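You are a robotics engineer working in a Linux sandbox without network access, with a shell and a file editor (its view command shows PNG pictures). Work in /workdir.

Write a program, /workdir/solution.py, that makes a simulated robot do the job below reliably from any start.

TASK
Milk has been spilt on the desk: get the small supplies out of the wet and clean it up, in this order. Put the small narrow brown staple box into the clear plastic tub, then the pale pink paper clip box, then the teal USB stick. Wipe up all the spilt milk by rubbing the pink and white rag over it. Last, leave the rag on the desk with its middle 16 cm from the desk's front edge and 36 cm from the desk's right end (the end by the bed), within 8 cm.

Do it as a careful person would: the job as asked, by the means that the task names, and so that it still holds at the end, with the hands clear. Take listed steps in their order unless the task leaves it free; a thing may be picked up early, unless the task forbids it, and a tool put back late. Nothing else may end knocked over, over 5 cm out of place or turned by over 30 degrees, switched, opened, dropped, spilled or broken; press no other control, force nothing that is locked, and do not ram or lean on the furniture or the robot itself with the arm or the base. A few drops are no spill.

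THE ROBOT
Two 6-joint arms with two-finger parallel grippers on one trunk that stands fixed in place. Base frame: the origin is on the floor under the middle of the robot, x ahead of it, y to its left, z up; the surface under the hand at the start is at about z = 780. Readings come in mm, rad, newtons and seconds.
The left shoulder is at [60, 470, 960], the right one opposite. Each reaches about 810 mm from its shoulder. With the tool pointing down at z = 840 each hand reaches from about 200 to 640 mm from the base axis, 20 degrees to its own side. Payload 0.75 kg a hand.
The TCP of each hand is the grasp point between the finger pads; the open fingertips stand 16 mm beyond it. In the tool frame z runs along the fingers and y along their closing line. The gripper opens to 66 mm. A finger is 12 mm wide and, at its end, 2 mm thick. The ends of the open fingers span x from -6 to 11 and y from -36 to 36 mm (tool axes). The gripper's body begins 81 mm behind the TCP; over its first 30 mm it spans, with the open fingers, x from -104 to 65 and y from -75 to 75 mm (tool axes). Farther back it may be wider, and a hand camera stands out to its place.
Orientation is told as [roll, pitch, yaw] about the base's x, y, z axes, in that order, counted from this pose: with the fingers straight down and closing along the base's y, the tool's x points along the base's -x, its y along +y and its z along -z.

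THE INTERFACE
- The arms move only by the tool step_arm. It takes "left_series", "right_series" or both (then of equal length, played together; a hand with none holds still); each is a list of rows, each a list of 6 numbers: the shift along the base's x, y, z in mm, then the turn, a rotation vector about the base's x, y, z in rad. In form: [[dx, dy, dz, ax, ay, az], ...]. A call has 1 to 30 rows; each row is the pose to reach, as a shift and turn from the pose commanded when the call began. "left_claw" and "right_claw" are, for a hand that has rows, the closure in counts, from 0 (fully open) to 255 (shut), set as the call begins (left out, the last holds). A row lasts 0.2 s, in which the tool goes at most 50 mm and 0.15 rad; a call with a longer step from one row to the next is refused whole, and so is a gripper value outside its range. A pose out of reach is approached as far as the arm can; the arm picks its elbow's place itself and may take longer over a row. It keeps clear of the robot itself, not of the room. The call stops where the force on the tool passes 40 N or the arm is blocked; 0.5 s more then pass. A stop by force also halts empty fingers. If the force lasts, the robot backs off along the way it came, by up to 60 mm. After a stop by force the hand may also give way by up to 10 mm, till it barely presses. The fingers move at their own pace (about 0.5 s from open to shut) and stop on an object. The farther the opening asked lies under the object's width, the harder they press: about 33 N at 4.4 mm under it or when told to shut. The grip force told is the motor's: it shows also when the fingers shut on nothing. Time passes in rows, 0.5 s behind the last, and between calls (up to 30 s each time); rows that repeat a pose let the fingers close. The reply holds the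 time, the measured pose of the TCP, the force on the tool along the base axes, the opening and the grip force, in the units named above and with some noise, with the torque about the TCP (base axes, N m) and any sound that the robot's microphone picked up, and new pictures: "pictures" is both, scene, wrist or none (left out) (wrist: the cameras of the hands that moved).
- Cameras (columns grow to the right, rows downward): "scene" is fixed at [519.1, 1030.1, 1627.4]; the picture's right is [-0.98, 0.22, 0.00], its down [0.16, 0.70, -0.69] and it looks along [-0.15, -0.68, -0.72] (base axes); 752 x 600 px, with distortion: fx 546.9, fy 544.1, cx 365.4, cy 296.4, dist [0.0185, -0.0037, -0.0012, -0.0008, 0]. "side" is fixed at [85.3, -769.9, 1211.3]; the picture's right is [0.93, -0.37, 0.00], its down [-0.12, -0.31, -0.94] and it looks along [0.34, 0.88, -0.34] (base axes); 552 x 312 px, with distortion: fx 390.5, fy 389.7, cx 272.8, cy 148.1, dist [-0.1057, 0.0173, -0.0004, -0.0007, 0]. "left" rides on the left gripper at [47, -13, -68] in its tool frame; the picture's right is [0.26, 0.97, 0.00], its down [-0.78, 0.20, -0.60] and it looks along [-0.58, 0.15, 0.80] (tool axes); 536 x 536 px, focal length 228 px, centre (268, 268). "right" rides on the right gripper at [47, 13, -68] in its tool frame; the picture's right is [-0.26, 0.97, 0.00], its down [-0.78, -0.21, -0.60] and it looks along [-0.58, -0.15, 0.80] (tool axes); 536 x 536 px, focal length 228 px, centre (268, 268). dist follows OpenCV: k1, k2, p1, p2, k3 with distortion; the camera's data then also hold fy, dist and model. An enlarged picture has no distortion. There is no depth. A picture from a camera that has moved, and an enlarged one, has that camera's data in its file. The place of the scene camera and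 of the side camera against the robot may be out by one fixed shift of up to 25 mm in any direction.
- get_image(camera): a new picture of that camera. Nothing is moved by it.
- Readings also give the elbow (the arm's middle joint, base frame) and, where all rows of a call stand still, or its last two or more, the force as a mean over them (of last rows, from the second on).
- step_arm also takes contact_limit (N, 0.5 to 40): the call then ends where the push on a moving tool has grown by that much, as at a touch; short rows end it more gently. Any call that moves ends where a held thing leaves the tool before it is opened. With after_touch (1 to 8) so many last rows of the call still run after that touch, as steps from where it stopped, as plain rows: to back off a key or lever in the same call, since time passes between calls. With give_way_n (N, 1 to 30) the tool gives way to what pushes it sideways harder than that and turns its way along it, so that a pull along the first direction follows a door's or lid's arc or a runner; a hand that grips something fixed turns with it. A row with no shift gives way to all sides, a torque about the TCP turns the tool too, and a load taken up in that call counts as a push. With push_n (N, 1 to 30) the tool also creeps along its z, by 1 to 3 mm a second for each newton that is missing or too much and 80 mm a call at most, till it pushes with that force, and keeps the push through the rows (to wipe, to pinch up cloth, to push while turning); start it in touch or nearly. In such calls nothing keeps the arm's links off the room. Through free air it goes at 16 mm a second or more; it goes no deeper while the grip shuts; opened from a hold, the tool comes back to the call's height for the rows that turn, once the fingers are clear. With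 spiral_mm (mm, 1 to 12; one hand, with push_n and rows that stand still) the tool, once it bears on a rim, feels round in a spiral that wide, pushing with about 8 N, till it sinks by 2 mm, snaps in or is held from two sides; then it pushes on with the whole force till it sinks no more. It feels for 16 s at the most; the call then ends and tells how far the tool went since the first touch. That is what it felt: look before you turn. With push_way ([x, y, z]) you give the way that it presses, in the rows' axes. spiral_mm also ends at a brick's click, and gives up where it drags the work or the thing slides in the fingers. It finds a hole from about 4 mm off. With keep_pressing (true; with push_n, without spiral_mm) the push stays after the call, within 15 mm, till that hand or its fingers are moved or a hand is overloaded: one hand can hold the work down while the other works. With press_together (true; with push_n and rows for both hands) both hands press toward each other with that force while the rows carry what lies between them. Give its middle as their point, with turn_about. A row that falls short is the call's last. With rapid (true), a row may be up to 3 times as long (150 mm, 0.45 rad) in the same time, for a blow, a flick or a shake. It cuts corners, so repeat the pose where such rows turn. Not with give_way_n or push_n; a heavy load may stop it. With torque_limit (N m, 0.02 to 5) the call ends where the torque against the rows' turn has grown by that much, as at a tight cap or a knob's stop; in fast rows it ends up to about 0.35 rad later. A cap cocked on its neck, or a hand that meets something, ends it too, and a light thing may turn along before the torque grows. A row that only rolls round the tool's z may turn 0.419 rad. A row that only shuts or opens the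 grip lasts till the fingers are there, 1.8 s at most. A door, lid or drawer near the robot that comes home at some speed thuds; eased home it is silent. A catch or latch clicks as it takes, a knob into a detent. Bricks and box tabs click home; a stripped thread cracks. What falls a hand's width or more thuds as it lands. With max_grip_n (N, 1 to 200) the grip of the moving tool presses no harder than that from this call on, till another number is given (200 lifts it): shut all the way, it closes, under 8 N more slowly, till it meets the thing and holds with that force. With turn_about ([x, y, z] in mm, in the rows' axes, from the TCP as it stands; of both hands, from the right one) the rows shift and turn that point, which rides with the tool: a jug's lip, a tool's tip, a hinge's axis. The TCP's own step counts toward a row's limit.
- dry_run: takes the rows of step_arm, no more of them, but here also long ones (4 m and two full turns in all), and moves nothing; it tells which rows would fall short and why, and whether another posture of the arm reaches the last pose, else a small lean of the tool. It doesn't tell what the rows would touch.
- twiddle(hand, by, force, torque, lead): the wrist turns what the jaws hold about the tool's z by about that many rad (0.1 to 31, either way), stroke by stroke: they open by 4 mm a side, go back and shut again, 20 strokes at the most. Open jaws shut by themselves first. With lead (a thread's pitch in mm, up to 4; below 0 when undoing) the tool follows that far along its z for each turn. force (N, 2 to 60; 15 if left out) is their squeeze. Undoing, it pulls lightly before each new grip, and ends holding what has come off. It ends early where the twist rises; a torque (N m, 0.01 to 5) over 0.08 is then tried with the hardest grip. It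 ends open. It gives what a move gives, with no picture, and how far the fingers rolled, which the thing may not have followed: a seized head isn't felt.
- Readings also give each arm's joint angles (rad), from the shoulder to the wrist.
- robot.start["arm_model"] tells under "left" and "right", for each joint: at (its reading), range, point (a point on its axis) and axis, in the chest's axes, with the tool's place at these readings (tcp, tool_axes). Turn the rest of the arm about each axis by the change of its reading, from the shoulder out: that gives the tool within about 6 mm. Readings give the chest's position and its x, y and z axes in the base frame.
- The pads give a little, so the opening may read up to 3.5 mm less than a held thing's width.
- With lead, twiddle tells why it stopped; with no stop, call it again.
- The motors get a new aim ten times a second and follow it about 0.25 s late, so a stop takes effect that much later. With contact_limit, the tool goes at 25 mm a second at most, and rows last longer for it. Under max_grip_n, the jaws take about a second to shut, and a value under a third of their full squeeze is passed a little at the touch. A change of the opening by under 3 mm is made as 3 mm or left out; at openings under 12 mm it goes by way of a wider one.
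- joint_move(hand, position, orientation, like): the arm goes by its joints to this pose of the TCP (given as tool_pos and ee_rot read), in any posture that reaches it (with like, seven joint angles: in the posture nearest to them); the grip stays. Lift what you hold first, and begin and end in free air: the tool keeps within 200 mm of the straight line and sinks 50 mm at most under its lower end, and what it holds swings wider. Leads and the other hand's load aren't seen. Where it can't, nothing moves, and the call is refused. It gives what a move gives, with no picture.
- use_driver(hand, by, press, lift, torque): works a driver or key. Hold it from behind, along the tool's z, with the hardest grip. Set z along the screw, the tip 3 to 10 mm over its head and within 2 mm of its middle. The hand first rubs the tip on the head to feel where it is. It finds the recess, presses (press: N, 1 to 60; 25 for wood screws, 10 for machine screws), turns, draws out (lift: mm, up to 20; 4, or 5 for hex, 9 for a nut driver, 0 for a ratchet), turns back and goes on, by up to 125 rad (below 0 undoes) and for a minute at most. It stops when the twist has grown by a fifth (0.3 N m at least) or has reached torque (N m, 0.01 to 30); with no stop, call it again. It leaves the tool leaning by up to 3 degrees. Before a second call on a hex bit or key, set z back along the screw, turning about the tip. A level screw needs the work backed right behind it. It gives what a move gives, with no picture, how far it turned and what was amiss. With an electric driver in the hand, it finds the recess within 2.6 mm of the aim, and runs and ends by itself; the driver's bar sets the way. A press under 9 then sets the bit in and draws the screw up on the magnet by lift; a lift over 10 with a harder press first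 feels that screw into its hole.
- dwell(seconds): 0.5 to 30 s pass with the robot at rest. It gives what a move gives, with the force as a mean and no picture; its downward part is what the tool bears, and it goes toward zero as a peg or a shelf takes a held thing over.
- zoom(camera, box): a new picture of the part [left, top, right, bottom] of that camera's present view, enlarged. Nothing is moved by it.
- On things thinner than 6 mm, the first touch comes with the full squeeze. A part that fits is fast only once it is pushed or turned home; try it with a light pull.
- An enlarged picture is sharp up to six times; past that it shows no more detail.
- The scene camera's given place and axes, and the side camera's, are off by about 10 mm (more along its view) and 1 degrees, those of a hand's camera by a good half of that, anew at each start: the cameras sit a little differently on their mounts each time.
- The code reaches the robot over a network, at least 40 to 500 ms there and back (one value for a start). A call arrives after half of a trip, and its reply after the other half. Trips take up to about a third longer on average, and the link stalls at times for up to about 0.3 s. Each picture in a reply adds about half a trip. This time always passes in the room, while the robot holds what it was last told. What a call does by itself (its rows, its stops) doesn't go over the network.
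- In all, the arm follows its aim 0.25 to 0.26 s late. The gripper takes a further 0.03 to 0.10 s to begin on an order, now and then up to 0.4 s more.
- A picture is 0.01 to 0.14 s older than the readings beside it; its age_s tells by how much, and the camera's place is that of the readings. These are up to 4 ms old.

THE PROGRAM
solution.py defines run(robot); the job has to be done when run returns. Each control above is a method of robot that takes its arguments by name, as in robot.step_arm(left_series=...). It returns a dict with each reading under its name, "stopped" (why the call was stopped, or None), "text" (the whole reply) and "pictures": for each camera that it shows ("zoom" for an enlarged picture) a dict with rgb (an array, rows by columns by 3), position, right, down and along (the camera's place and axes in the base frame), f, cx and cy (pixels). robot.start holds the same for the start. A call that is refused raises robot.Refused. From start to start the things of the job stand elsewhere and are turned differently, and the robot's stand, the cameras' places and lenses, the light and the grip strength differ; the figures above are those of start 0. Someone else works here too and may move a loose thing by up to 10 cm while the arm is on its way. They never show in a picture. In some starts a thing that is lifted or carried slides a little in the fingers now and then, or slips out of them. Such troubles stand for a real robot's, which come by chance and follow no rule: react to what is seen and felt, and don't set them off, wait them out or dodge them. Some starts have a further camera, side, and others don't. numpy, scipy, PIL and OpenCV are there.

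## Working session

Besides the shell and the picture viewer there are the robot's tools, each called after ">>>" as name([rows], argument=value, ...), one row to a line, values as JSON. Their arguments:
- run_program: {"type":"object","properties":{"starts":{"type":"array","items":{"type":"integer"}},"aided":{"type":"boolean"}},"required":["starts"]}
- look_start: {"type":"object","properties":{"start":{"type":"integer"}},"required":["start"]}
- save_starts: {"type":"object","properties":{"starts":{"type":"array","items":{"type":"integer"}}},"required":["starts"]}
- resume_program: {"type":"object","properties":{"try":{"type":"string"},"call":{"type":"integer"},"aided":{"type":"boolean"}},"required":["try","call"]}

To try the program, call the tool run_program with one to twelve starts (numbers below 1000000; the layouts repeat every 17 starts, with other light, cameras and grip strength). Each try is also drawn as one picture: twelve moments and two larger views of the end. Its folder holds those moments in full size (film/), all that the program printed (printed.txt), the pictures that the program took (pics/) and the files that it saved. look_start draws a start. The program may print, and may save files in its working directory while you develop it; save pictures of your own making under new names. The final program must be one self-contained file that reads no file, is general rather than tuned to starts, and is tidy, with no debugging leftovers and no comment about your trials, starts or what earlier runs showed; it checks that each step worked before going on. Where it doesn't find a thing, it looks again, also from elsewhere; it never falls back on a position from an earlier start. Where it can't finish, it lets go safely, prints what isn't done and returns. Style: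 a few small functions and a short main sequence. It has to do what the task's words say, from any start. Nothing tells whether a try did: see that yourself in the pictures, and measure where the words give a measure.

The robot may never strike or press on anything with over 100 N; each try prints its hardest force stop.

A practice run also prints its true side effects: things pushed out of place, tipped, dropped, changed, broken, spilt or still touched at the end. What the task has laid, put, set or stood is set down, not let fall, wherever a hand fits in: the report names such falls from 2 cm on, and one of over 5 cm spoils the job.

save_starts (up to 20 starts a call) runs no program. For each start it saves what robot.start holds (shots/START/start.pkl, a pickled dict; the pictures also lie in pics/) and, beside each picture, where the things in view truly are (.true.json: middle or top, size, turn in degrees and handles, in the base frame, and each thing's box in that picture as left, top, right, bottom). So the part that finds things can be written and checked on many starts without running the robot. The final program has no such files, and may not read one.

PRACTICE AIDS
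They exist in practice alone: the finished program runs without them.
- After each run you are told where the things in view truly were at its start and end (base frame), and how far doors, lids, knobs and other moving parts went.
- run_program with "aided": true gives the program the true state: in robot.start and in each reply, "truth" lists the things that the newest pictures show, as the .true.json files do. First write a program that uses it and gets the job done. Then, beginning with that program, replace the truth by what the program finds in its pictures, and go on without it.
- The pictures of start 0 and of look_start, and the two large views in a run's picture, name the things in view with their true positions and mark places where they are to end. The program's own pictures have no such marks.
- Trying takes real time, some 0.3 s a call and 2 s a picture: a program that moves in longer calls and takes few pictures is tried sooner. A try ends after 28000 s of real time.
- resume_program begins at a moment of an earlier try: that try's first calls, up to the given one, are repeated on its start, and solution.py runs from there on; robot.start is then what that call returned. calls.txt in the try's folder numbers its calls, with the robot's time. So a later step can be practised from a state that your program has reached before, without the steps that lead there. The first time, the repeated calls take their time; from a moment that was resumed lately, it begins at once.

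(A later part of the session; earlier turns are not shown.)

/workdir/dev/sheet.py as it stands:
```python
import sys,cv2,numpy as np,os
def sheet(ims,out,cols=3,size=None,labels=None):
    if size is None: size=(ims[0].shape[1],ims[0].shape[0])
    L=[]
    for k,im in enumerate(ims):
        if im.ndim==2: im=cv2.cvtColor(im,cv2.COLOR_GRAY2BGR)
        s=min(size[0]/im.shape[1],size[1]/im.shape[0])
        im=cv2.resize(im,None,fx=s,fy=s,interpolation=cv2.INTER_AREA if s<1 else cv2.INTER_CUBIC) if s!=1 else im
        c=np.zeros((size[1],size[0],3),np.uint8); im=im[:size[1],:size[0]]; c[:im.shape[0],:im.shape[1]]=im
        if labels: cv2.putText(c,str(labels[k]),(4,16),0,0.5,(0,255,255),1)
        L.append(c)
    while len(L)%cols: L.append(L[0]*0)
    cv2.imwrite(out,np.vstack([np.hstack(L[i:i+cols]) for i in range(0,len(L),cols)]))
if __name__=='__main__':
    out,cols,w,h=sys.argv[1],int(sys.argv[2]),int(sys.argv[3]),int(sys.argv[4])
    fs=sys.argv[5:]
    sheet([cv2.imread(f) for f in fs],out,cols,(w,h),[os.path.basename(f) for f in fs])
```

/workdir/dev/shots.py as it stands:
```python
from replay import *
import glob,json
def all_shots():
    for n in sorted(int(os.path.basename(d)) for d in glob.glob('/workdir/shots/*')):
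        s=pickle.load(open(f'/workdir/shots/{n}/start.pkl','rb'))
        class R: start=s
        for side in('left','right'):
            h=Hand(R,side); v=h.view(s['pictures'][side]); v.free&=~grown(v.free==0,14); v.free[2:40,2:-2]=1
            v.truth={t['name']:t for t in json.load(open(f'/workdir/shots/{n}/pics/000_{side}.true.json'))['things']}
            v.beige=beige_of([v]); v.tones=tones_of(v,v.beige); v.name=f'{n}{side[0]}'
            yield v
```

```bash
cd /workdir; cat dev/arm.py; cat dev/wrap.py
```

```text
from det2 import *

# ---------------------------------------------------------------- the arms

REACH = 582.0                           # greatest distance of the wrist from the shoulder that is used
WRIST = 200.0                           # from the wrist to the TCP
CARRY = DESK + 120                      # TCP height at which the hand and its load clear the tub
TOUCH = DESK + 16                       # TCP height with the fingertips on the desk


class Slipped(Exception):
    """What the hand held has left it."""


class Aim(namedtuple("Aim", "x y z yaw lean")):
    """A tool pose: the fingers lean forward along yaw, and close across it."""

    def pose(self):
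        return pose_of(Rotation.from_euler("yz", [-self.lean, self.yaw]).as_matrix() @ DOWN, self[:3])

    def backed(self, z):
        """The aim drawn back along the fingers to this height."""
        back = (z - self.z) * np.tan(self.lean)
        return self._replace(x=self.x - back * np.cos(self.yaw), y=self.y - back * np.sin(self.yaw), z=z)


def nearest_turn(yaw, wanted):
    """Of the two directions along a line, the one nearest to the wanted one."""
    return wanted + (yaw - wanted + np.pi / 2) % np.pi - np.pi / 2


class Hand:
    """An arm with its camera. Its pose is the one that is read, corrected by what the camera last saw."""

    def __init__(self, robot, side):
        self.robot, self.side, self.reply = robot, side, robot.start
        self.shoulder = np.add(robot.start["chest position"], robot.start["arm_model"][side]["point"][1])
        self.error = np.zeros(6)
        self.aim = Aim(*self.pose[:3, 3], 0.0, 0.0)
        self.given_mount = self.mount = np.linalg.inv(self.pose) @ camera_pose(robot.start["pictures"][side])
        self.beige = None
        self.held = 0.0                 # width of what the fingers hold

    @property
    def pose(self):
        axes = Rotation.from_euler("xyz", self.reply[self.side + "_ee_rot"]).as_matrix() @ DOWN
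        return moved(pose_of(axes, self.reply[self.side + "_tool_pos"]), self.error)

    @property
    def width(self):
        return self.reply[self.side + "_width"]

    def bearing(self, place):
        return np.arctan2(place[1] - self.shoulder[1], place[0] - self.shoulder[0])

    def wrist(self, aim):
        """Where the wrist is for this aim, from the shoulder."""
        return (aim.pose() @ (0, 0, -WRIST, 1))[:3] - self.shoulder

    def reaches(self, aim):
        return np.linalg.norm(self.wrist(aim)) <= REACH

    def drawn_in(self, aim):
        """The aim, brought toward the shoulder as far as the arm's reach needs."""
        wrist = self.wrist(aim)
        x, y = aim[:2] - wrist[:2] * max(0, 1 - np.sqrt(REACH ** 2 - wrist[2] ** 2) / np.linalg.norm(wrist[:2]))
        return aim._replace(x=x, y=y)

    def least_lean(self, x, y, z, yaw, leans=range(0, 41, 5)):
        """The most upright aim that the arm reaches, and can come down to; None if there is none."""
        aims = (Aim(x, y, z, yaw, np.radians(lean)) for lean in leans)
        return next((aim for aim in aims if self.reaches(aim) and self.reaches(aim.backed(CARRY))), None)

    def play(self, rows, claw=None, **options):
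        if claw is not None:
            options[self.side + "_claw"] = int(np.clip(255 * (1 - claw / OPEN), 0, 255))
        self.reply = self.robot.step_arm(**{self.side + "_series": np.asarray(rows, float).tolist()}, **options)
        if self.held and (self.width < self.held / 3 or "left the tool" in (self.reply["stopped"] or "")):
            self.held = 0.0
            raise Slipped

    def go(self, aim, within=4.0, pace=40.0, tries=4):
        """Moves straight to the aim, and makes up for what the soft joints leave undone."""
        if abs(aim.yaw - self.aim.yaw) > 2.5:
            self.go(Aim(*np.mean([aim, self.aim], axis=0)), 30)
        self.aim = aim
        for _ in range(tries):
            step = step_between(self.pose, aim.pose())
            shift, turn = np.linalg.norm(step[:3]), np.linalg.norm(step[3:])
            if shift < within and turn < within / 100:
                break
            self.play(np.linspace(0, step, min(int(max(shift / pace, turn / 0.14)), 29) + 2)[1:])

    def rise(self, z=CARRY):
        if self.pose[2, 3] < z - 10:
            self.go(self.drawn_in(self.aim._replace(z=z)), 10)

    def travel(self, aim, within=8.0):
        """Moves to the aim over whatever stands on the desk."""
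        self.rise()
        self.go(self.drawn_in(aim._replace(z=max(aim.z, CARRY))), within)
        self.go(aim, within)

    def press(self, rows=np.zeros((8, 6)), **options):
        """Plays the rows while the tool creeps down and pushes lightly."""
        self.play(rows, push_n=5, push_way=[0, 0, -1], **options)

    def slide(self, place):
        """Slides to the place, pushing lightly on the desk."""
        step = np.r_[place - self.pose[:2, 3], 0, 0, 0, 0]
        self.aim = self.aim._replace(x=place[0], y=place[1])
        self.press(np.linspace(0, step, int(np.linalg.norm(step) / 22) + 2)[1:])

    def touch(self):
        """Feels down for the surface, then takes the push off it."""
        self.press()
        self.play([[0, 0, 10, 0, 0, 0]])

    def open(self, width=OPEN):
        self.held = 0.0
        self.play(np.zeros((2, 6)), width)

    def shut(self, force, least, **options):
        """Closes the fingers. True if they hold something of at least this width."""
        self.play(np.zeros((4, 6)), 0, max_grip_n=force, **options)
        self.held = self.width if self.width > least else 0.0
        return self.held > 0

    def picture(self):
        return self.robot.get_image(camera=self.side)["pictures"][self.side]

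    def view(self, picture):
        view = View(picture, moved(camera_pose(picture) @ np.linalg.inv(self.given_mount), self.error) @ self.mount)
        mask_hand(view, self.mount, self.width)
        return view

    def look(self, desk_map):
        """A view registered on the desk's map, which also tells where the hand truly is."""
        picture = self.picture()
        view = self.view(picture)
        if register([view], [desk_map], 40):
            self.error = step_between(camera_pose(picture) @ np.linalg.inv(self.given_mount), view.pose @ np.linalg.inv(self.mount))
        view.tones = tones_of(view, self.beige)
        return view

    def vantage(self, place, distance, yaw=None):
        """An aim from which the camera sees the place from this distance, clear of the fingers."""
        yaw = self.bearing(place) if yaw is None else nearest_turn(yaw, self.bearing(place))
        for lean in np.radians(range(0, 46, 5)):
            offset = Aim(0, 0, 0, yaw, lean).pose()[:3, :3] @ (self.mount[:3, 3] + (0, 0, distance))
            aim = Aim(*(np.r_[place, DESK] - offset), yaw, lean)
            if self.reaches(aim):
                break
        return self.drawn_in(aim)
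import pickle as _pk, traceback as _tb
_LOG=[]; _NOTES=[]
def note(*a):
    def f(x):
        if isinstance(x,tuple) and hasattr(x,'_fields'): return type(x).__name__[0]+'('+' '.join(f(np.degrees(v) if k in('yaw','lean') else v) for k,v in zip(x._fields,x))+')'
        if isinstance(x,np.ndarray): return '['+' '.join(f(float(v)) for v in x.ravel())+']'
        if isinstance(x,(float,np.floating)): return '%.2f'%x if abs(x)<1 else '%.1f'%x
        return str(x)
    _NOTES.append('#%d '%(len(_LOG)-1)+' '.join(f(x) for x in a))
class _Spy:
    def __init__(s,r): s._r=r; s.start=r.start; s.Refused=r.Refused; _LOG.append(('start',{},r.start))
    def __getattr__(s,n):
        def call(**k):
            o=getattr(s._r,n)(**k); _LOG.append((n,k,o))
            if o.get('stopped'): note('STOPPED',o['stopped'])
            return o
        return call
_run=run
if MODE=='supplies': STEPS=STEPS[:4]
if MODE=='rag': STEPS=STEPS[:1]+STEPS[4:]
def run(robot):
    try: _run(_Spy(robot))
    except Exception: _NOTES.append(_tb.format_exc()); print(_NOTES[-1][-400:])
    open('notes.txt','w').write('\n'.join(_NOTES)+'\n'); _pk.dump(_LOG,open('log.pkl','wb'))

_locate=locate
_NAMES={'staple box':'staple box','paper clip box':'paper clip box','USB stick':'usb stick','tub':'clear tub','rag':'pink rag'}
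def locate(thing,views,area):
    spot=_locate(thing,views,area)
    t=next((t for t in _LOG[-1][2].get('truth',[]) if t['name']==_NAMES.get(thing.name)),None)
    if t and len(views)==1 and area[0]<t['centre'][0]<area[1] and area[2]<t['centre'][1]<area[3]:
        off=apart(spot.place,t['centre'])
        if thing is not TUB and (spot.score<SURE or off>12):
            note('MISS',thing.name,spot,t['centre'])
            if HELP and thing is STAPLES and t['centre'][2]<800:
                if off<6: return spot._replace(score=0.5)
                return Spot(np.array(t['centre'][:2]),np.radians(t['yaw']),thing.sizes[t['centre'][2]<790],0.5)
    return spot
```

```bash
cd /workdir; cat dev/job.py
```

```text
from arm import *

# ---------------------------------------------------------------- what is known of the desk

LOOKOUTS = {"left": ((300, 130, 1070), (440, 170, 1050), (430, 370, 1070), (300, 380, 1070)),
            "right": ((300, -130, 1070), (440, -130, 1050), (500, -330, 1050), (300, -350, 1070))}
SURE = 0.42                             # least score at which a thing counts as seen
ATTEMPTS = 12


class Stuck(Exception):
    """The job can't go on."""


def heading(yaw):
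    return np.array([np.cos(yaw), np.sin(yaw)])


def apart(one, other):
    return np.hypot(one[0] - other[0], one[1] - other[1])


class Desk:
    """The two hands, the desk's map, and the spots where the things were last seen."""

    def __init__(self, robot):
        self.left, self.right = self.hands = Hand(robot, "left"), Hand(robot, "right")
        self.views, self.spots = [], {}
        self.map = self.corner = self.area = None

    def survey(self):
        """Fits the hands' cameras, and maps the desk from their first views."""
        own = {}
        for hand in self.hands:
            pictures = []
            for place in LOOKOUTS[hand.side]:
                hand.go(Aim(*place, 0, 0), 25)
                pictures.append(hand.picture())
            hand.mount = fit_mount([hand.robot.start["pictures"][hand.side], *pictures], hand.given_mount)
            own[hand] = [hand.view(picture) for picture in pictures]
            self.views += own[hand]
        register(self.views)
        for hand, views in own.items():
            hand.beige = beige_of(views)
            for view in views:
                view.tones = tones_of(view, hand.beige)
        self.map = desk_map(self.views)
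        self.corner = desk_corner(self.views)
        self.area = (self.corner[0] - 10, self.corner[0] + 450, self.corner[1], AREA[3])
        self.spots = {thing: locate(thing, self.views, self.area) for thing in (STAPLES, CLIPS, STICK, TUB, RAG, MILK)}
        note("spots", *self.spots.values(), self.corner)

    def around(self, place, half):
        """The part of the desk top near a place."""
        middle = np.clip(np.int32(place[:2]), self.area[::2], self.area[1::2])
        (x0, y0), (x1, y1) = np.clip([middle - half, middle + half], self.area[::2], self.area[1::2])
        return x0, x1, y0, y1

    def make_way(self, hand):
        """Parks the other hand, unless it holds something."""
        other = self.right if hand is self.left else self.left
        if not other.held:
            other.travel(Aim(*LOOKOUTS[other.side][-1], 0, 0), 40)

    def look_at(self, place, distance=360, yaw=None, hand=None):
        hand = hand or min(self.hands, key=lambda hand: apart(place, hand.shoulder))
        self.make_way(hand)
        hand.travel(hand.vantage(place, distance, yaw), 20)
        return hand.look(self.map)

    def sees(self, thing, view, area, least=SURE):
        """Whether the view shows the thing within the area. If so, its spot is noted."""
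        spot = locate(thing, [view], area)
        note("sees", thing.name, spot)
        if spot.score > least:
            self.spots[thing] = spot._replace(yaw=nearest_turn(spot.yaw, self.spots[thing].yaw))
        return spot.score > least

    def expect(self, thing, place):
        self.spots[thing] = self.spots[thing]._replace(place=np.array(place[:2]))

    def search(self, thing):
        """Looks where the thing was, then over the whole desk from near to far. Gives the place looked at last."""
        last = self.spots[thing].place
        others = [self.corner + (x, y) for x in (80, 200, 320) for y in range(130, 1000, 200)]
        for place in (last, *sorted(others, key=lambda other: apart(other, last))):
            if self.sees(thing, self.look_at(place), self.around(place, 190)):
                return place
        raise Stuck(f"the {thing.name} isn't to be seen")

    def find(self, thing):
        """Searches till the thing is seen from right above."""
        for _ in range(3):
            if apart(self.search(thing), self.spots[thing].place) < 40:
                break
        return self.spots[thing]

    def look_into_tub(self):
        """A view from right above the tub, which is followed if it has moved."""
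        for _ in range(3):
            tub = self.spots[TUB]
            view = self.look_at(tub.place, 330, tub.yaw + np.pi / 2, self.left)
            if not self.sees(TUB, view, self.around(tub.place, 220), 0.3):
                self.search(TUB)
            elif apart(tub.place, self.spots[TUB].place) < 20:
                break
        return view

    def tub_holds(self, thing):
        """Whether the thing is seen in the tub, with brightness judged against the tub's own floor."""
        view, tub = self.look_into_tub(), self.spots[TUB]
        floor = np.percentile(view.plan(area=self.around(tub.place, 45), image=view.tones.light)[0], 40)
        view.tones = view.tones._replace(light=0.45 * (view.tones.light / floor) ** 2)
        spot = locate(thing, [view], self.around(tub.place, 110))
        offset = abs(np.array([heading(tub.yaw), heading(tub.yaw + np.pi / 2)]) @ (spot.place - tub.place))
        note("in tub", thing.name, spot, offset)
        return spot.score > SURE and np.all(offset < np.array(tub.size[:2]) / 2)


# ---------------------------------------------------------------- the supplies

UPRIGHT = (0, 5, 10, 15)                # leans, in degrees, at which the hand fits into the tub


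def plan_grasp(desk, spot):
    """A hand, its aim, and whether that grasp serves for the tub or only to bring the thing closer."""
    z = TOUCH + (9 if spot.size[2] > 12 else 4)
    for hand, leans in ((desk.left, UPRIGHT), (desk.right, (20, 25, 30)),
                        (desk.left, (20, 25, 30, 35, 40, 45)), (desk.right, (35, 40, 45))):
        aim = hand.least_lean(*spot.place, z, nearest_turn(spot.yaw, hand.bearing(spot.place)), leans)
        if aim:
            return hand, aim, leans is UPRIGHT
    raise Stuck("it lies out of reach")


def pick_up(desk, thing, hand, aim):
    """Comes down on the thing in steps, looking before each, and lifts it. False if it has moved or isn't held."""
    desk.make_way(hand)
    hand.travel(aim.backed(CARRY))
    for z in (DESK + 80, DESK + 52, aim.z):
        if not desk.sees(thing, hand.look(desk.map), desk.around(aim, 90), 0.3) or apart(desk.spots[thing].place, aim) > 15:
            return False
        spot = desk.spots[thing]
        aim = aim._replace(x=spot.place[0], y=spot.place[1], yaw=nearest_turn(spot.yaw, aim.yaw))
        if z > aim.z:
            hand.go(aim.backed(z))
    hand.open(spot.size[1] + 24)
    hand.go(aim, 0, 12, 1)
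    if thing is STICK:
        hand.touch()
    note("down", hand.pose[:3, 3], aim)
    if hand.pose[2, 3] > aim.z + 9 or not hand.shut(12, 8):
        return False
    hand.go(aim.backed(CARRY), 10, 25)
    return True


def set_down(hand, aim):
    """Lowers what the hand holds till it stands, and lets go. False if it meets something higher up."""
    hand.go(aim._replace(z=aim.z + 65))
    hand.go(aim._replace(z=aim.z + 40), 0, 12, 1)
    if hand.pose[2, 3] > aim.z + 52:
        return False
    hand.go(aim._replace(z=aim.z + 4), 0, 12, 1)
    hand.touch()
    note("set", hand.width, hand.pose[:3, 3], aim)
    hand.open(hand.width + 7)
    return True


def bring_closer(desk, thing, hand):
    """Sets the thing down where the left hand can take it upright, as far as may be from all else."""
    bare = grown(grown(evidence(desk.views, cloth, 0, desk.area) > 0.5, 2), -2)
    room = cv2.distanceTransform(np.uint8(bare), cv2.DIST_L2, 3)[::10, ::10]
    for place in (np.argwhere(room > 0) * 10 + desk.area[::2])[np.argsort(-room[room > 0])]:
        aim = Aim(*place, CARRY, hand.bearing(place), hand.aim.lean)
        if aim.y < desk.left.shoulder[1] and hand.reaches(aim) and desk.left.reaches(Aim(aim.x + 15, aim.y - 15, CARRY, 0, 0)):
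            break
    hand.travel(aim)
    if not set_down(hand, aim._replace(z=TOUCH + 7)):
        raise Stuck("there is no room to set it down")
    desk.expect(thing, place)


def put_in_tub(desk, thing, slot):
    """Carries the thing to its slot along the tub's length, sees that the tub is still there, and sets it down."""
    hand = desk.left
    for checks in (True, True, False):
        tub = desk.spots[TUB]
        place = tub.place + slot * heading(tub.yaw)
        aim = Aim(*place, TOUCH + 10, nearest_turn(tub.yaw + np.pi / 2, hand.bearing(place)), hand.aim.lean)
        hand.travel(aim._replace(z=CARRY))
        seen = locate(TUB, [hand.look(desk.map)], desk.around(tub.place, 220))
        note("tub", tub, seen)
        if (not checks or seen.score > 0.15 and apart(seen.place, tub.place) < 25) and set_down(hand, aim):
            desk.expect(thing, place)
            return
        desk.look_into_tub()
    raise Stuck("the way into the tub is blocked")


def stow(desk, thing, slot):
    """Gets the thing into the tub, taking it anew wherever it has been moved or has slipped to."""
    for _ in range(ATTEMPTS):
        if desk.spots[thing].score < SURE:
            desk.find(thing)
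        hand, aim, direct = plan_grasp(desk, desk.spots[thing])
        try:
            if pick_up(desk, thing, hand, aim):
                put_in_tub(desk, thing, slot) if direct else bring_closer(desk, thing, hand)
        except Slipped:
            note("SLIP", hand.pose[:3, 3])
            desk.expect(thing, hand.pose[:3, 3])
        hand.rise()
        hand.open()
        if apart(desk.spots[thing].place, desk.spots[TUB].place) < 160 and desk.tub_holds(thing):
            return
        desk.find(thing)
    raise Stuck("it doesn't stay in the hand")


# ---------------------------------------------------------------- the rag

HANG = DESK + 175                       # TCP height at which the rag hangs clear of the desk
RAG_GOAL = (160, 360)                   # from the desk's front edge and from its right end
PASSES = 5


def pinch(desk, hand, place):
    """Comes down on the rag, looking that it still lies there, and pinches it. False if the fingers stay empty."""
    aim = hand.least_lean(*place, TOUCH + 20, hand.bearing(place))
    if aim is None:
        raise Stuck("the rag lies out of reach")
    desk.make_way(hand)
    hand.travel(aim.backed(CARRY))
    for z in (DESK + 65, aim.z):
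        under = evidence([hand.look(desk.map)], RAG.colour, 15, desk.around(aim, 30)).mean()
        note("under", under)
        if under < 0.55:
            return False
        hand.go(aim.backed(z), 6)
    hand.press()
    hand.press()
    note("pinch", hand.pose[:3, 3], aim)
    return hand.shut(200, 0.8, push_n=5, push_way=[0, 0, -1])


def with_rag(desk, work, *arguments):
    """Does the work with the rag in the right hand, taking it up anew whenever it isn't held."""
    hand = desk.right
    for attempt in range(ATTEMPTS):
        try:
            if hand.held or pinch(desk, hand, desk.find(RAG).place + (attempt > 2) * 15 * heading(2.4 * attempt)):
                hand.rise(HANG)
                return work(desk, *arguments)
        except Slipped:
            note("SLIP", hand.pose[:3, 3])
            desk.expect(RAG, hand.pose[:3, 3])
        hand.open()
        hand.rise(HANG)
    raise Stuck("the rag doesn't stay in the hand")


def lower_rag(desk, place, farthest):
    """Brings the rag down on the place, with a lean that also reaches the farthest one."""
    hand = desk.right
    aim = hand.least_lean(*farthest, TOUCH, hand.bearing(place))
    if aim is None:
        raise Stuck("the place for the rag is out of reach")
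    aim = aim._replace(x=place[0], y=place[1], z=TOUCH + 15)
    desk.make_way(hand)
    hand.travel(aim._replace(z=HANG), 15)
    hand.go(aim, 8, 25)
    hand.press()


def rub(desk, milk, yaw, widen):
    """Rubs to and fro along yaw over the milk's spot, then holds the rag aside. Gives a view of the spot."""
    hand, radius = desk.right, max(milk.size) / 2
    lines = np.linspace(-radius - widen, radius + widen, int((radius + widen) / 9) + 2)
    ends = [milk.place + (-1) ** k * (radius + 30) * heading(yaw) + line * heading(yaw + np.pi / 2)
            for k, line in enumerate(lines)]
    lower_rag(desk, ends[0], max(ends, key=lambda end: apart(end, hand.shoulder)))
    for end in ends[1:]:
        hand.slide(end)
    hand.rise(HANG)
    hand.travel(Aim(milk.place[0], desk.corner[1] + 80, HANG, 0, 0), 20)
    return desk.look_at(milk.place, 400, hand=desk.left)


def wipe(desk):
    """Rubs crosswise by turns, till no milk is seen and a pass no longer takes a film off the cloth."""
    milk, before = desk.find(MILK), None
    area = desk.around(milk.place, 100)
    for turn in range(PASSES):
        view = with_rag(desk, rub, milk, turn * np.pi / 2, 15 * min(turn, 1))
        wet = locate(MILK, [view], area).score > 0
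        after = evidence([view], lambda tones: tones.red + tones.yellow, 0, area, unseen=np.nan)
        if turn:
            change = blur(np.nan_to_num(after - before - np.nanmedian(after - before)), 3)
            note("milk left", wet, np.sum(abs(change) > 0.04), abs(change).max())
            if not wet and np.sum(abs(change) > 0.04) < 300:
                return
        else:
            note("milk left", wet)
        before = after
    if wet:
        raise Stuck("milk is left")


def lay_rag(desk, place):
    lower_rag(desk, place, place)
    desk.right.open()
    desk.right.rise(HANG)
    desk.expect(RAG, place)


def leave_rag(desk):
    goal = desk.corner + RAG_GOAL
    for _ in range(4):
        with_rag(desk, lay_rag, goal)
        if apart(desk.find(RAG).place, goal) < 50:
            note("rag off", desk.spots[RAG].place - goal)
            return
    raise Stuck("it comes to lie beside its place")


# ---------------------------------------------------------------- the job

def let_go(hand):
    """Lowers what the hand holds onto whatever is under it, and lifts the hand clear."""
    with suppress(Slipped):
        if hand.held:
            hand.go(hand.aim._replace(z=TOUCH + 15), 0, 12, 1)
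            hand.touch()
            hand.open(hand.width + 12)
    hand.rise(HANG)


STEPS = (("look over the desk", Desk.survey),
         ("put the staple box into the tub", lambda desk: stow(desk, STAPLES, -42)),
         ("put the paper clip box into the tub", lambda desk: stow(desk, CLIPS, -3)),
         ("put the USB stick into the tub", lambda desk: stow(desk, STICK, 40)),
         ("wipe up the milk", wipe),
         ("leave the rag in its place", leave_rag))


def run(robot):
    desk = Desk(robot)
    for done, (name, step) in enumerate(STEPS):
        try:
            step(desk)
        except (Stuck, robot.Refused) as trouble:
            print(f"Could not {name}: {trouble}. Not done:", "; ".join(rest for rest, _ in STEPS[done:]))
            break
    for hand in desk.hands:
        let_go(hand)
```

```bash
cd /workdir; ls runs; cat dev/n.sh; cat runs/015_start5/notes.txt; ls runs/015_start5 runs/015_start5/film; cat dev/calls.py
```

```text
002_start0
003_start2
004_start2
005_start17
005_start18
005_start19
005_start20
005_start21
005_start22
007_start3
007_start5
008_start10
008_start14
012_start10
012_start14
013_start1
013_start10
013_start14
013_start6
014_start0
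014_start14
015_start1
015_start14
015_start3
015_start5
#!/bin/bash
# notes of a run, shortened
grep -v "^#[0-9]* spots" /workdir/runs/$1/notes.txt | sed 's/(160, 110, 60)//g; s/(62, 15, 26)//; s/(58, 40, 22)//; s/(40, 18, 8)//; s/paper clip box/clips/; s/staple box/staples/; s/USB stick/usb/' | cut -c1-${2:-120}
#16 spots S([452.4 -26.4] 46.5 (62, 15, 26) 0.80) S([332.7 -38.9] 68.4 (58, 40, 22) 0.74) S([275.3 2.0] 89.6 (40, 18, 8) 0.83) S([383.5 186.5] 167.7 (160, 110, 60) 0.62) S([565.1 -268.8] 0.00 [147.0 155.0] 1) S([399.5 -155.6] 0.00 [113.0 122.0] 1) [224.0 -384.0]
#19 sees staple box S([452.4 -26.3] 46.7 (62, 15, 26) 0.80)
#22 sees staple box S([452.3 -26.2] 46.4 (62, 15, 26) 0.78)
#24 sees staple box S([452.3 -25.9] 46.6 (62, 15, 26) 0.76)
#26 down [451.9 -27.4 803.6] A(452.3 -25.9 805.0 46.6 20.0)
#36 set 14.2 [394.1 50.0 804.0] A(394 46 803.0 57.1 20.0)
#43 sees tub S([393.2 183.1] 169.3 (160, 110, 60) 0.57)
#43 in tub staple box S([283.0 73.0] 351.0 (62, 15, 26) 0.00) [87.9 128.6]
#45 sees staple box S([394.2 48.7] 57.8 (62, 15, 26) 0.77)
#47 sees staple box S([394.1 48.6] 57.6 (62, 15, 26) 0.81)
#50 sees staple box S([394.2 48.4] 57.3 (62, 15, 26) 0.74)
#52 sees staple box S([394.1 48.3] 57.9 (62, 15, 26) 0.70)
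#54 down [394.8 46.8 808.0] A(394.1 48.3 805.0 -122.1 0.00)
#60 tub S([393.2 183.1] 169.3 (160, 110, 60) 0.57) S([382.7 186.1] 168.8 (160, 110, 60) 0.23)
#66 set 14.2 [433.1 176.2 808.1] A(434.4 175.3 806.0 -100.7 0.00)
#72 sees tub S([399.4 180.3] 171.3 (160, 110, 60) 0.58)
#72 in tub staple box S([427.8 179.3] 80.0 (62, 15, 26) 0.87) [28.3 3.4]
#75 sees paper clip box S([333.6 -39.5] 68.6 (58, 40, 22) 0.90)
#77 sees paper clip box S([333.5 -39.2] 68.5 (58, 40, 22) 0.75)
#79 MISS paper clip box S([333.1 -40.0] 68.7 (58, 40, 22) 0.36) [334.0, -35.0, 791.0]
#79 sees paper clip box S([333.1 -40.0] 68.7 (58, 40, 22) 0.36)
#81 down [334.0 -37.8 803.8] A(333.1 -40.0 805.0 -111.3 5.0)
#87 tub S([399.4 180.3] 171.3 (160, 110, 60) 0.58) S([412.4 176.9] 168.2 (160, 110, 60) 0.20)
#93 set 40.0 [401.5 180.8 826.0] A(402.3 179.8 806.0 -98.7 5.0)
#99 sees tub S([398.8 180.3] 170.9 (160, 110, 60) 0.57)
#99 in tub paper clip box S([399.9 180.6] 85.2 (58, 40, 22) 0.81) [1.1 0.51]
#101 sees USB stick S([274.6 1.3] 88.2 (40, 18, 8) 0.87)
#106 sees USB stick S([274.4 1.4] 88.7 (40, 18, 8) 0.87)
#109 sees USB stick S([274.0 1.5] 89.9 (40, 18, 8) 0.87)
#113 down [272.2 2.2 798.0] A(274.0 1.5 800.0 -90.1 0.00)
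#120 tub S([398.8 180.3] 170.9 (160, 110, 60) 0.57) S([389.2 182.7] 170.0 (160, 110, 60) 0.29)
#125 set 17.4 [358.8 187.7 801.4] A(359.3 186.6 806.0 -99.1 0.00)
#131 sees tub S([391.4 182.7] 170.9 (160, 110, 60) 0.50)
#131 in tub USB stick S([356.4 188.2] 86.2 (40, 18, 8) 0.80) [35.4 0.11]
#134 sees milk S([399.8 -156.4] 0.00 [116.0 124.0] 1)
#136 sees rag S([568.8 -271.3] 0.00 [148.0 156.0] 1)
#139 under 0.91
#142 under 0.91
#145 pinch [571.7 -269.5 797.6] A(568.8 -271.3 816.0 21.3 0.00)
#164 milk left False
#183 milk left False 2985 0.14
#201 milk left False 0 0.04
#211 sees rag S([382.3 -30.5] 0.00 [105.0 114.0] 1)
#211 rag off [-1.7 -6.5]
runs/015_start5:
calls.txt
film
film.png
log.pkl
notes.txt
pics
printed.txt
solution.py

runs/015_start5/film:
00_0s.png
01_17s.png
02_52s.png
03_72s.png
04_94s.png
05_119s.png
06_140s.png
07_178s.png
08_211s.png
09_251s.png
10_311s.png
11_360s.png
import pickle,sys,numpy as np
d=sys.argv[1]; a,b=int(sys.argv[2]),int(sys.argv[3])
L=pickle.load(open(d+'/log.pkl','rb'))
for i,(n,k,o) in enumerate(L):
    if not a<=i<=b: continue
    if n!='step_arm':
        print(i,n,k,[(t['name'][:5],t['centre']) for t in o.get('truth',[]) if t['name'] in('staple box','paper clip box','usb stick','clear tub','pink rag')] if len(sys.argv)>4 else ''); continue
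    h='left' if 'left_series' in k else 'right'; r=np.array(k[h+'_series'])
    print(i,h[0],len(r),r[-1,:3].round().astype(int),np.degrees(r[-1,3:]).round().astype(int),{x.replace(h+'_',''):y for x,y in k.items() if 'series' not in x and x!='push_way'} or '','->',o[h+'_tool_pos'],'w',o[h+'_width'],o[h+'_finger_force'],'F',np.round(o[h+'_force']).astype(int),o['time_s'],(o['stopped'] or '')[:60],[x for x in o['text'].split('\n') if 'sound' in x or 'short' in x or 'hear' in x] or '')
```

```bash
cd /workdir; python3 dev/calls.py runs/015_start5 56 128 t
```

```text
56 l 4 [ 0  1 96] [0 0 0]  -> [389.8, 55.1, 871.3] w 14.2 9.6 F [-2  1 -9] 95.2  
57 l 2 [ 3 -4 27] [-2 -2  0]  -> [393.5, 51.2, 897.9] w 14.2 10.0 F [ 1  1 -8] 96.5  
58 l 4 [ 39 127   0] [ 0  0 21]  -> [434.9, 174.2, 908.4] w 14.2 10.3 F [ 17 -14  -1] 98.1  
59 l 1 [ -2   4 -11] [0 0 1]  -> [431.6, 177.7, 899.2] w 14.2 9.1 F [ 15 -15  -1] 99.2  
60 get_image {'camera': 'left'} [('stapl', [431.0, 180.0, 890.0]), ('clear', [382.0, 189.0, 810.0]), ('paper', [334.0, -35.0, 791.0]), ('usb s', [275.0, -1.0, 784.0]), ('pink ', [569.0, -267.0, 788.0])]
61 l 1 [  1  -1 -30] [1 0 0]  -> [433.6, 175.6, 889.1] w 14.2 9.8 F [ 2 -3  6] 101.1  
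62 l 1 [ -1   1 -20] [2 2 0]  -> [431.5, 177.7, 868.0] w 14.2 9.5 F [-1  2  4] 102.2  
63 l 3 [  1  -1 -24] [ 0  0 -1]  -> [433.2, 177.3, 843.2] w 14.2 10.0 F [ 3 -2  5] 103.6  
64 l 3 [ -1  -1 -35] [0 0 0]  -> [433.2, 176.0, 807.6] w 14.2 10.0 F [ 3 -2  6] 105.0  
65 l 8 [0 0 0] [0 0 0] {'push_n': 5} -> [433.5, 175.7, 805.8] w 14.2 9.8 F [ 0  0 10] 107.5  
66 l 1 [ 0  0 10] [0 0 0]  -> [431.0, 177.6, 805.9] w 14.2 9.9 F [-2  1  1] 108.5  
67 l 2 [0 0 0] [0 0 0] {'claw': 173} -> [430.7, 177.7, 805.8] w 21.2 0.0 F [ 3 -2  0] 109.8  
68 l 3 [ 2 -1 92] [-1 -1  0]  -> [428.8, 178.9, 883.5] w 21.2 0.1 F [-2  1 -8] 111.2  
69 l 1 [ 4 -2 14] [-1 -2  0]  -> [433.0, 175.5, 898.4] w 21.2 0.1 F [-2  0 -9] 112.3  
70 l 2 [0 0 0] [0 0 0] {'claw': 0} -> [434.6, 174.7, 902.1] w 66.0 0.1 F [11 -8 -3] 113.7  
71 l 4 [-30 -35 132] [0 0 0]  -> [412.1, 139.3, 1036.7] w 66.0 0.1 F [-9  8 -9] 115.6  
72 get_image {'camera': 'left'} [('stapl', [427.0, 182.0, 797.0]), ('clear', [387.0, 186.0, 810.0]), ('paper', [334.0, -35.0, 791.0]), ('usb s', [275.0, -1.0, 784.0]), ('pink ', [569.0, -267.0, 788.0])]
73 l 6 [ -77 -168 -140] [ -4   2 -10]  -> [330.5, -26.6, 906.9] w 66.0 0.0 F [-14  25  -3] 119.3  
74 l 1 [  5  -2 -11] [1 1 0]  -> [333.3, -32.6, 895.9] w 66.0 0.2 F [-16  26  -3] 120.4  
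75 get_image {'camera': 'left'} [('stapl', [427.0, 182.0, 797.0]), ('clear', [387.0, 186.0, 810.0]), ('paper', [334.0, -35.0, 791.0]), ('usb s', [275.0, -1.0, 784.0]), ('pink ', [569.0, -267.0, 788.0])]
76 l 1 [  1   0 -39] [0 0 0]  -> [334.9, -33.0, 860.4] w 66.0 0.0 F [ 2 -5  6] 122.2  
77 get_image {'camera': 'left'} [('stapl', [427.0, 182.0, 797.0]), ('clear', [387.0, 186.0, 810.0]), ('paper', [334.0, -35.0, 791.0]), ('usb s', [275.0, -1.0, 784.0]), ('pink ', [569.0, -267.0, 788.0])]
78 l 1 [ -1  -2 -32] [ 0  0 -1]  -> [335.4, -33.1, 828.8] w 66.0 0.1 F [ 2 -5  5] 124.1  
79 get_image {'camera': 'left'} [('stapl', [427.0, 182.0, 797.0]), ('clear', [387.0, 186.0, 810.0]), ('paper', [334.0, -35.0, 791.0]), ('usb s', [275.0, -1.0, 784.0]), ('pink ', [569.0, -267.0, 788.0])]
80 l 2 [0 0 0] [0 0 0] {'claw': 7} -> [335.3, -32.7, 827.2] w 66.0 0.1 F [ 2 -3  5] 126.2  
81 l 3 [ -3  -4 -25] [0 0 0]  -> [333.3, -34.9, 800.9] w 66.0 0.1 F [-3  7  4] 127.6  
82 l 4 [0 0 0] [0 0 0] {'max_grip_n': 12, 'claw': 255} -> [332.6, -34.4, 798.5] w 39.4 9.2 F [-7 11  3] 131.4  
83 l 4 [ 3  5 99] [-1  0  0]  -> [330.3, -28.2, 868.7] w 39.4 9.6 F [-1  1 -9] 133.1  
84 l 2 [ 5 -1 28] [-3 -1  0]  -> [336.4, -31.2, 899.0] w 39.4 10.2 F [ 2 -4 -8] 134.4  
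85 l 6 [ 65 214  -2] [ 0  0 12]  -> [405.0, 179.1, 915.3] w 39.4 9.7 F [ 15 -13  -2] 136.4  
86 l 1 [ -3   4 -18] [0 0 0]  -> [400.5, 184.1, 897.3] w 39.4 10.1 F [ 14 -12  -2] 137.4  
87 get_image {'camera': 'left'} [('stapl', [427.0, 182.0, 797.0]), ('clear', [387.0, 186.0, 810.0]), ('paper', [399.0, 184.0, 889.0]), ('usb s', [275.0, -1.0, 784.0]), ('pink ', [569.0, -267.0, 788.0])]
88 l 1 [  0  -2 -27] [ 1  1 -1]  -> [402.6, 181.7, 886.2] w 39.4 9.5 F [ 2 -2  5] 139.4  
89 l 1 [ -2   1 -16] [1 2 0]  -> [399.4, 182.0, 869.3] w 39.4 10.2 F [2 0 5] 140.5  
90 l 3 [  1   0 -24] [0 0 0]  -> [399.7, 181.1, 844.4] w 39.4 9.5 F [ 2 -3  6] 141.9  
91 l 3 [  1   1 -35] [0 0 1]  -> [406.0, 179.0, 824.1] w 40.0 12.6 F [ 3 -4 25] 143.4  
92 l 8 [0 0 0] [0 0 0] {'push_n': 5} -> [403.7, 180.6, 824.9] w 40.0 12.0 F [ 2 -3 15] 145.8  
93 l 1 [ 0  0 10] [0 0 0]  -> [399.8, 183.4, 825.1] w 40.0 12.4 F [-5  4  1] 146.9  
94 l 2 [0 0 0] [0 0 0] {'claw': 73} -> [400.0, 185.0, 825.5] w 47.2 0.0 F [-7  4  1] 148.3  
95 l 2 [ 1 -3 74] [0 0 0]  -> [398.5, 185.5, 880.8] w 47.2 0.0 F [-1  0 -9] 149.6  
96 l 1 [ 2 -3 18] [-1 -2  0]  -> [402.5, 182.8, 900.0] w 47.2 0.0 F [ 2  0 -9] 150.7  
97 l 2 [0 0 0] [0 0 0] {'claw': 0} -> [402.8, 182.3, 901.8] w 66.0 0.1 F [ 4 -4 -6] 152.1  
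98 l 4 [ 10 -44 133] [ 5 -1  0]  -> [411.7, 137.1, 1049.1] w 66.0 0.0 F [-16  16 -10] 153.8  
99 get_image {'camera': 'left'} [('stapl', [432.0, 185.0, 797.0]), ('clear', [388.0, 186.0, 810.0]), ('paper', [400.0, 184.0, 795.0]), ('usb s', [275.0, -1.0, 784.0]), ('pink ', [569.0, -267.0, 788.0])]
100 l 7 [-136 -133 -153] [ 1  1 10]  -> [281.3, 7.7, 893.3] w 66.0 0.0 F [-9 20 -2] 157.3  
101 get_image {'camera': 'left'} [('stapl', [432.0, 185.0, 797.0]), ('clear', [388.0, 186.0, 810.0]), ('paper', [400.0, 184.0, 795.0]), ('usb s', [275.0, -1.0, 784.0]), ('pink ', [569.0, -267.0, 788.0])]
102 l 1 [ -5  -4 -36] [-1 -1 -2]  -> [278.0, -2.0, 861.3] w 66.0 0.2 F [ 2 -4  5] 159.0  
103 l 1 [-2  6 -4] [ 1  0 -1]  -> [274.5, 5.0, 851.8] w 66.0 0.1 F [  3 -10   3] 160.0  
104 l 1 [ 2 -1  6] [0 0 0]  -> [273.7, 7.2, 852.2] w 66.0 0.0 F [-6 13 -3] 161.0  
105 l 1 [ 3 -4  5] [-1  0  0]  -> [274.7, 4.4, 854.9] w 66.0 0.1 F [-5 12 -3] 162.1  
106 get_image {'camera': 'left'} [('stapl', [432.0, 185.0, 797.0]), ('clear', [388.0, 186.0, 810.0]), ('paper', [400.0, 184.0, 795.0]), ('usb s', [275.0, -1.0, 784.0]), ('pink ', [569.0, -267.0, 788.0])]
107 l 1 [  1  -1 -25] [-1  0  0]  -> [277.7, -2.7, 846.1] w 66.0 0.0 F [ 0 -3  5] 163.9  
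108 l 1 [ -2   6 -16] [2 1 0]  -> [274.9, 4.5, 830.2] w 66.0 0.1 F [ 2 -4  5] 165.0  
109 get_image {'camera': 'left'} [('stapl', [432.0, 185.0, 797.0]), ('clear', [388.0, 186.0, 810.0]), ('paper', [400.0, 184.0, 795.0]), ('usb s', [275.0, -1.0, 784.0]), ('pink ', [569.0, -267.0, 788.0])]
110 l 2 [0 0 0] [0 0 0] {'claw': 92} -> [274.6, 5.0, 828.0] w 42.0 0.1 F [1 1 3] 168.1  
111 l 3 [  1  -2 -31] [0 0 1]  -> [273.8, 3.7, 798.7] w 42.0 0.0 F [-1  2  6] 169.5  
112 l 8 [0 0 0] [0 0 0] {'push_n': 5} -> [274.2, 3.3, 795.3] w 41.6 0.1 F [-2  3 10] 172.0  
113 l 1 [ 0  0 10] [0 0 0]  -> [273.7, 4.0, 795.5] w 42.0 0.6 F [ 3 -8  0] 173.1  
114 l 4 [0 0 0] [0 0 0] {'max_grip_n': 12, 'claw': 255} -> [273.6, 5.4, 795.4] w 17.4 9.4 F [ 4 -7  0] 176.5  
115 l 5 [  2  -2 102] [-1  0  0]  -> [274.2, 6.2, 878.0] w 17.4 10.3 F [ 0  1 -9] 178.4  
116 l 1 [ 1 -3 19] [-2 -1  0]  -> [275.8, 3.2, 897.5] w 17.4 9.8 F [ 2 -2 -8] 179.4  
117 l 6 [ 85 185   0] [ 0  0 -9]  -> [362.5, 182.3, 914.1] w 17.4 9.7 F [ 13 -14  -1] 181.5  
118 l 1 [ -2   6 -17] [2 0 0]  -> [362.6, 188.4, 906.3] w 17.4 10.1 F [ 8 -6  2] 182.5  
119 l 1 [-2  0 -9] [1 1 0]  -> [360.4, 188.6, 904.8] w 17.4 9.7 F [ 3 -2  6] 183.6  
120 get_image {'camera': 'left'} [('stapl', [432.0, 185.0, 797.0]), ('clear', [388.0, 186.0, 810.0]), ('paper', [400.0, 184.0, 795.0]), ('usb s', [358.0, 182.0, 893.0]), ('pink ', [569.0, -267.0, 788.0])]
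121 l 1 [  0  -1 -36] [1 2 0]  -> [359.7, 187.4, 868.5] w 17.4 9.6 F [ 2 -3  6] 185.6  
122 l 3 [  1   1 -24] [0 0 0]  -> [358.6, 189.1, 843.3] w 17.4 9.6 F [ 2 -3  6] 187.0  
123 l 3 [  2  -1 -35] [0 0 0]  -> [361.5, 187.0, 807.1] w 17.4 9.7 F [ 2 -2  6] 188.5  
124 l 8 [0 0 0] [0 0 0] {'push_n': 5} -> [361.9, 187.0, 799.5] w 17.4 9.2 F [0 0 9] 190.9  
125 l 1 [ 0  0 10] [0 0 0]  -> [359.8, 189.1, 799.5] w 17.4 9.7 F [ 1 -1 -3] 191.9  
126 l 2 [0 0 0] [0 0 0] {'claw': 160} -> [359.1, 189.9, 799.7] w 24.4 0.0 F [ 7 -8  0] 193.4  
127 l 3 [ 1 -2 98] [-1 -1  0]  -> [356.3, 192.1, 886.6] w 24.4 0.0 F [ 0  2 -9] 194.8  
128 l 1 [ 4 -4 12] [-1 -1  0]  -> [361.6, 187.0, 898.2] w 24.4 0.0 F [  1   1 -10] 195.9  
```

```bash
cd /workdir; cat dev/cache.py; cat dev/ev2.py; cat dev/t17.py; cat dev/replay.py; ls view/cache | head -30
```

```text
"""Caches the registered views of logged runs."""
from replay import *
import glob
for d in sorted(glob.glob('/workdir/runs/*/log.pkl')):
    d=os.path.dirname(d); name=os.path.basename(d); out=f'/workdir/view/cache/{name}.pkl'
    if os.path.exists(out) or name<'007' or name.startswith('012'): continue
    desk,V=rebuild(d)
    L=pickle.load(open(d+'/log.pkl','rb'))
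    for k,v in enumerate(desk.views): v.beige=desk.hands[k//4].beige
    for v in V.values(): v.beige=getattr(desk,v.hand).beige
    for v in (*desk.views,*V.values()): v.tones=None; v.rgb=v.rgb.astype(np.uint8)
    truth={}
    for n,k,o in L[:18]:
        truth.update({t['name']:t for t in o.get('truth',[])})
    pickle.dump(dict(survey=desk.views,V=V,area=desk.area,corner=desk.corner,truth=truth),open(out,'wb')); print(name,len(V))
"""true and false scores and position errors on the logged views"""
from t17 import *
import multiprocessing as mp,det
cv2.setNumThreads(1)
NM={'staple box':STAPLES,'paper clip box':CLIPS,'usb stick':STICK,'clear tub':TUB}
def job(v):
    out={}
    for name in sys.argv[2:]:
        th=NM[name]; t=v.truth.get(name); ts=None; free=v.free.copy()
        if hasattr(v,'area'): area=v.area
        else:
            from ev import corner
            c=corner(v.name[:-1]) or (220,-380); area=(int(c[0]-10),0,int(c[1]),560); v.corner=c
        area=(int(area[0]),int(area[0]+380),int(max(area[2],v.pose[1,3]-300)),int(min(area[3],v.pose[1,3]+300)))
        if t:
            c=np.array(t['centre']); L,W,H=th.sizes[0]; yaw=np.radians(t['yaw'])+(np.pi/2 if th in(CLIPS,TUB) else 0)
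            if th is STICK: c[1]+=6*(c[0]<340); yaw=np.pi/2
            if 'box' in t:
                l,tp,r,b=t['box']; full=l>3 and tp>3 and r<533 and v.free[tp:b+12,l:r].mean()>0.99; v.free[max(tp-3,0):b+3,max(l-3,0):r+3]=0
            else:
                P=np.array([c+np.r_[a*L/2*heading(yaw)+b*W/2*heading(yaw+np.pi/2),h*H/2] for a in(-1,1) for b in(-1,1) for h in(1,-1)])
                full=v.shows(P[::2]).all() and apart(c,v.pose[:3,3])<1.2*(v.pose[2,3]-c[2]) and c[2]<815 and getattr(v,'width',66)>60
                v.free&=~grown(cv2.fillPoly(np.zeros_like(free),[cv2.convexHull(np.int32(np.clip(v.project(P),-2000,2000)))],1),8)
        f=locate(th,[v],area); v.free=free
        if t and full:
            s=locate(th,[v],(int(c[0]-90),int(c[0]+90),int(c[1]-90),int(c[1]+90))); ts=(s.score,s.place-c[:2] if 'box' not in t else np.zeros(2),np.degrees(nearest_turn(s.yaw,yaw)-yaw) if 'box' not in t else 0,s.size!=th.sizes[0],th is not TUB and c[2]-780-H/2>2)
        out[name]=(ts,f.score,(f.place-v.corner).astype(int).tolist())
    return v.name,out
def some():
    if 'l' in sys.argv[1]:
        for v in logged():
            if not v.name.startswith('008') or v.name[-2]=='s': yield v
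    if 's' in sys.argv[1]: yield from all_shots()
if __name__=='__main__':
    with mp.Pool(2) as p: R=list(p.imap(job,some()))
    for k in sys.argv[2:]:
        for tub in(False,True):
            T=sorted(((o[k][0],n) for n,o in R if o[k][0] and o[k][0][4]==tub),key=lambda x:x[0][0])
            if not T: continue
            print(k,'in tub' if tub else '',len(T),'true',np.percentile([t[0] for t,n in T],[5,25,50]).round(2),' '.join('%s=%.2f'%(n,t[0]) for t,n in T[:7]))
            print('  off',' '.join('%s=%s/%.0f'%(n,t[1].round(),t[2]) for t,n in sorted(T,key=lambda x:-np.hypot(*x[0][1])-abs(x[0][2]))[:5]),'| other size',[n for t,n in T if t[3]])
        Fa=sorted(((o[k][1],n,o[k][2]) for n,o in R),reverse=True)
        print('  false',np.percentile([t[0] for t in Fa],[50,90,99]).round(2),' '.join('%s=%.2f%s'%(n,s,p) for s,n,p in Fa[:6]))
from shots import *
def logged():
    for f in sorted(glob.glob('/workdir/view/cache/*.pkl')):
        D=pickle.load(open(f,'rb'))
        for i,v in [*[('s%d'%k,v) for k,v in enumerate(D['survey'])],*D['V'].items()]:
            if not hasattr(v,'truth'): v.truth=D['truth']
            v.rgb=v.rgb.astype(np.float32); v.tones=tones_of(v,v.beige); v.name=os.path.basename(f)[:-4].replace('_start','_')+':'+str(i); v.area=D['area']; v.corner=D['corner']
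            yield v
if __name__=='__main__':
    ims=[];lab=[];seen=set()
    for v in logged():
        t=v.truth.get('staple box')
        if not t or t['centre'][2]>795 or getattr(v,'width',66)<60: continue
        c=np.array(t['centre']); a=(int(c[0]-45),int(c[0]+45),int(c[1]-45),int(c[1]+45))
        flat,valid=v.plan(26,a,0.6)
        if valid[40:110,40:110].mean()<0.9: continue
        key=(v.name[4:].split(':')[0],tuple((v.pose[:3,3]/25).astype(int)),tuple(c))
        if key in seen: continue
        seen.add(key)
        ims.append((flat*valid[...,None])[...,::-1].clip(0,255).astype(np.uint8)); lab.append(v.name[2:])
    print(len(ims)); sheet(ims[:120],'/workdir/view/a.png',12,(150,150),lab)
"""Replays a logged try up to its survey, and gives registered views of any later picture."""
import pickle,sys,importlib.util,os
sys.path.insert(0,'/workdir/dev')
import numpy as np,cv2
from sheet import sheet
import job
from job import *
job.note=lambda *a:None
def rebuild(d):
    L=pickle.load(open(d+'/log.pkl','rb'))
    class R: start=L[0][2]
    desk=Desk(R); pics=[(i,k['camera']) for i,(n,k,o) in enumerate(L) if n=='get_image']
    it=iter(pics[:8])
    for h in desk.hands:
        h.go=lambda *a,**k:None
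        h.picture=lambda:(lambda i,c:L[i][2]['pictures'][c])(*next(it))
    desk.survey()
    V={}
    for i,c in pics[8:]:
        h=getattr(desk,c); h.reply=next(o for n,k,o in L[i::-1] if n in('step_arm','start'))
        h.picture=lambda:L[i][2]['pictures'][c]
        V[i]=h.look(desk.map); V[i].truth={t['name']:t for t in L[i][2].get('truth',[])}; V[i].hand=c; V[i].width=h.width; V[i].tcp=h.pose
    return desk,V
def shown(v):
    im=v.rgb.copy(); im[v.free==0]*=(0.5,0.5,1.0); im[v.free==0]+=(0,0,60)
    return np.clip(im,0,255).astype(np.uint8)[...,::-1].copy()
def grey(x): return (np.clip(x,0,1)*255).astype(np.uint8)
007_start3.pkl
007_start5.pkl
008_start10.pkl
008_start14.pkl
013_start1.pkl
013_start10.pkl
013_start14.pkl
013_start6.pkl
```

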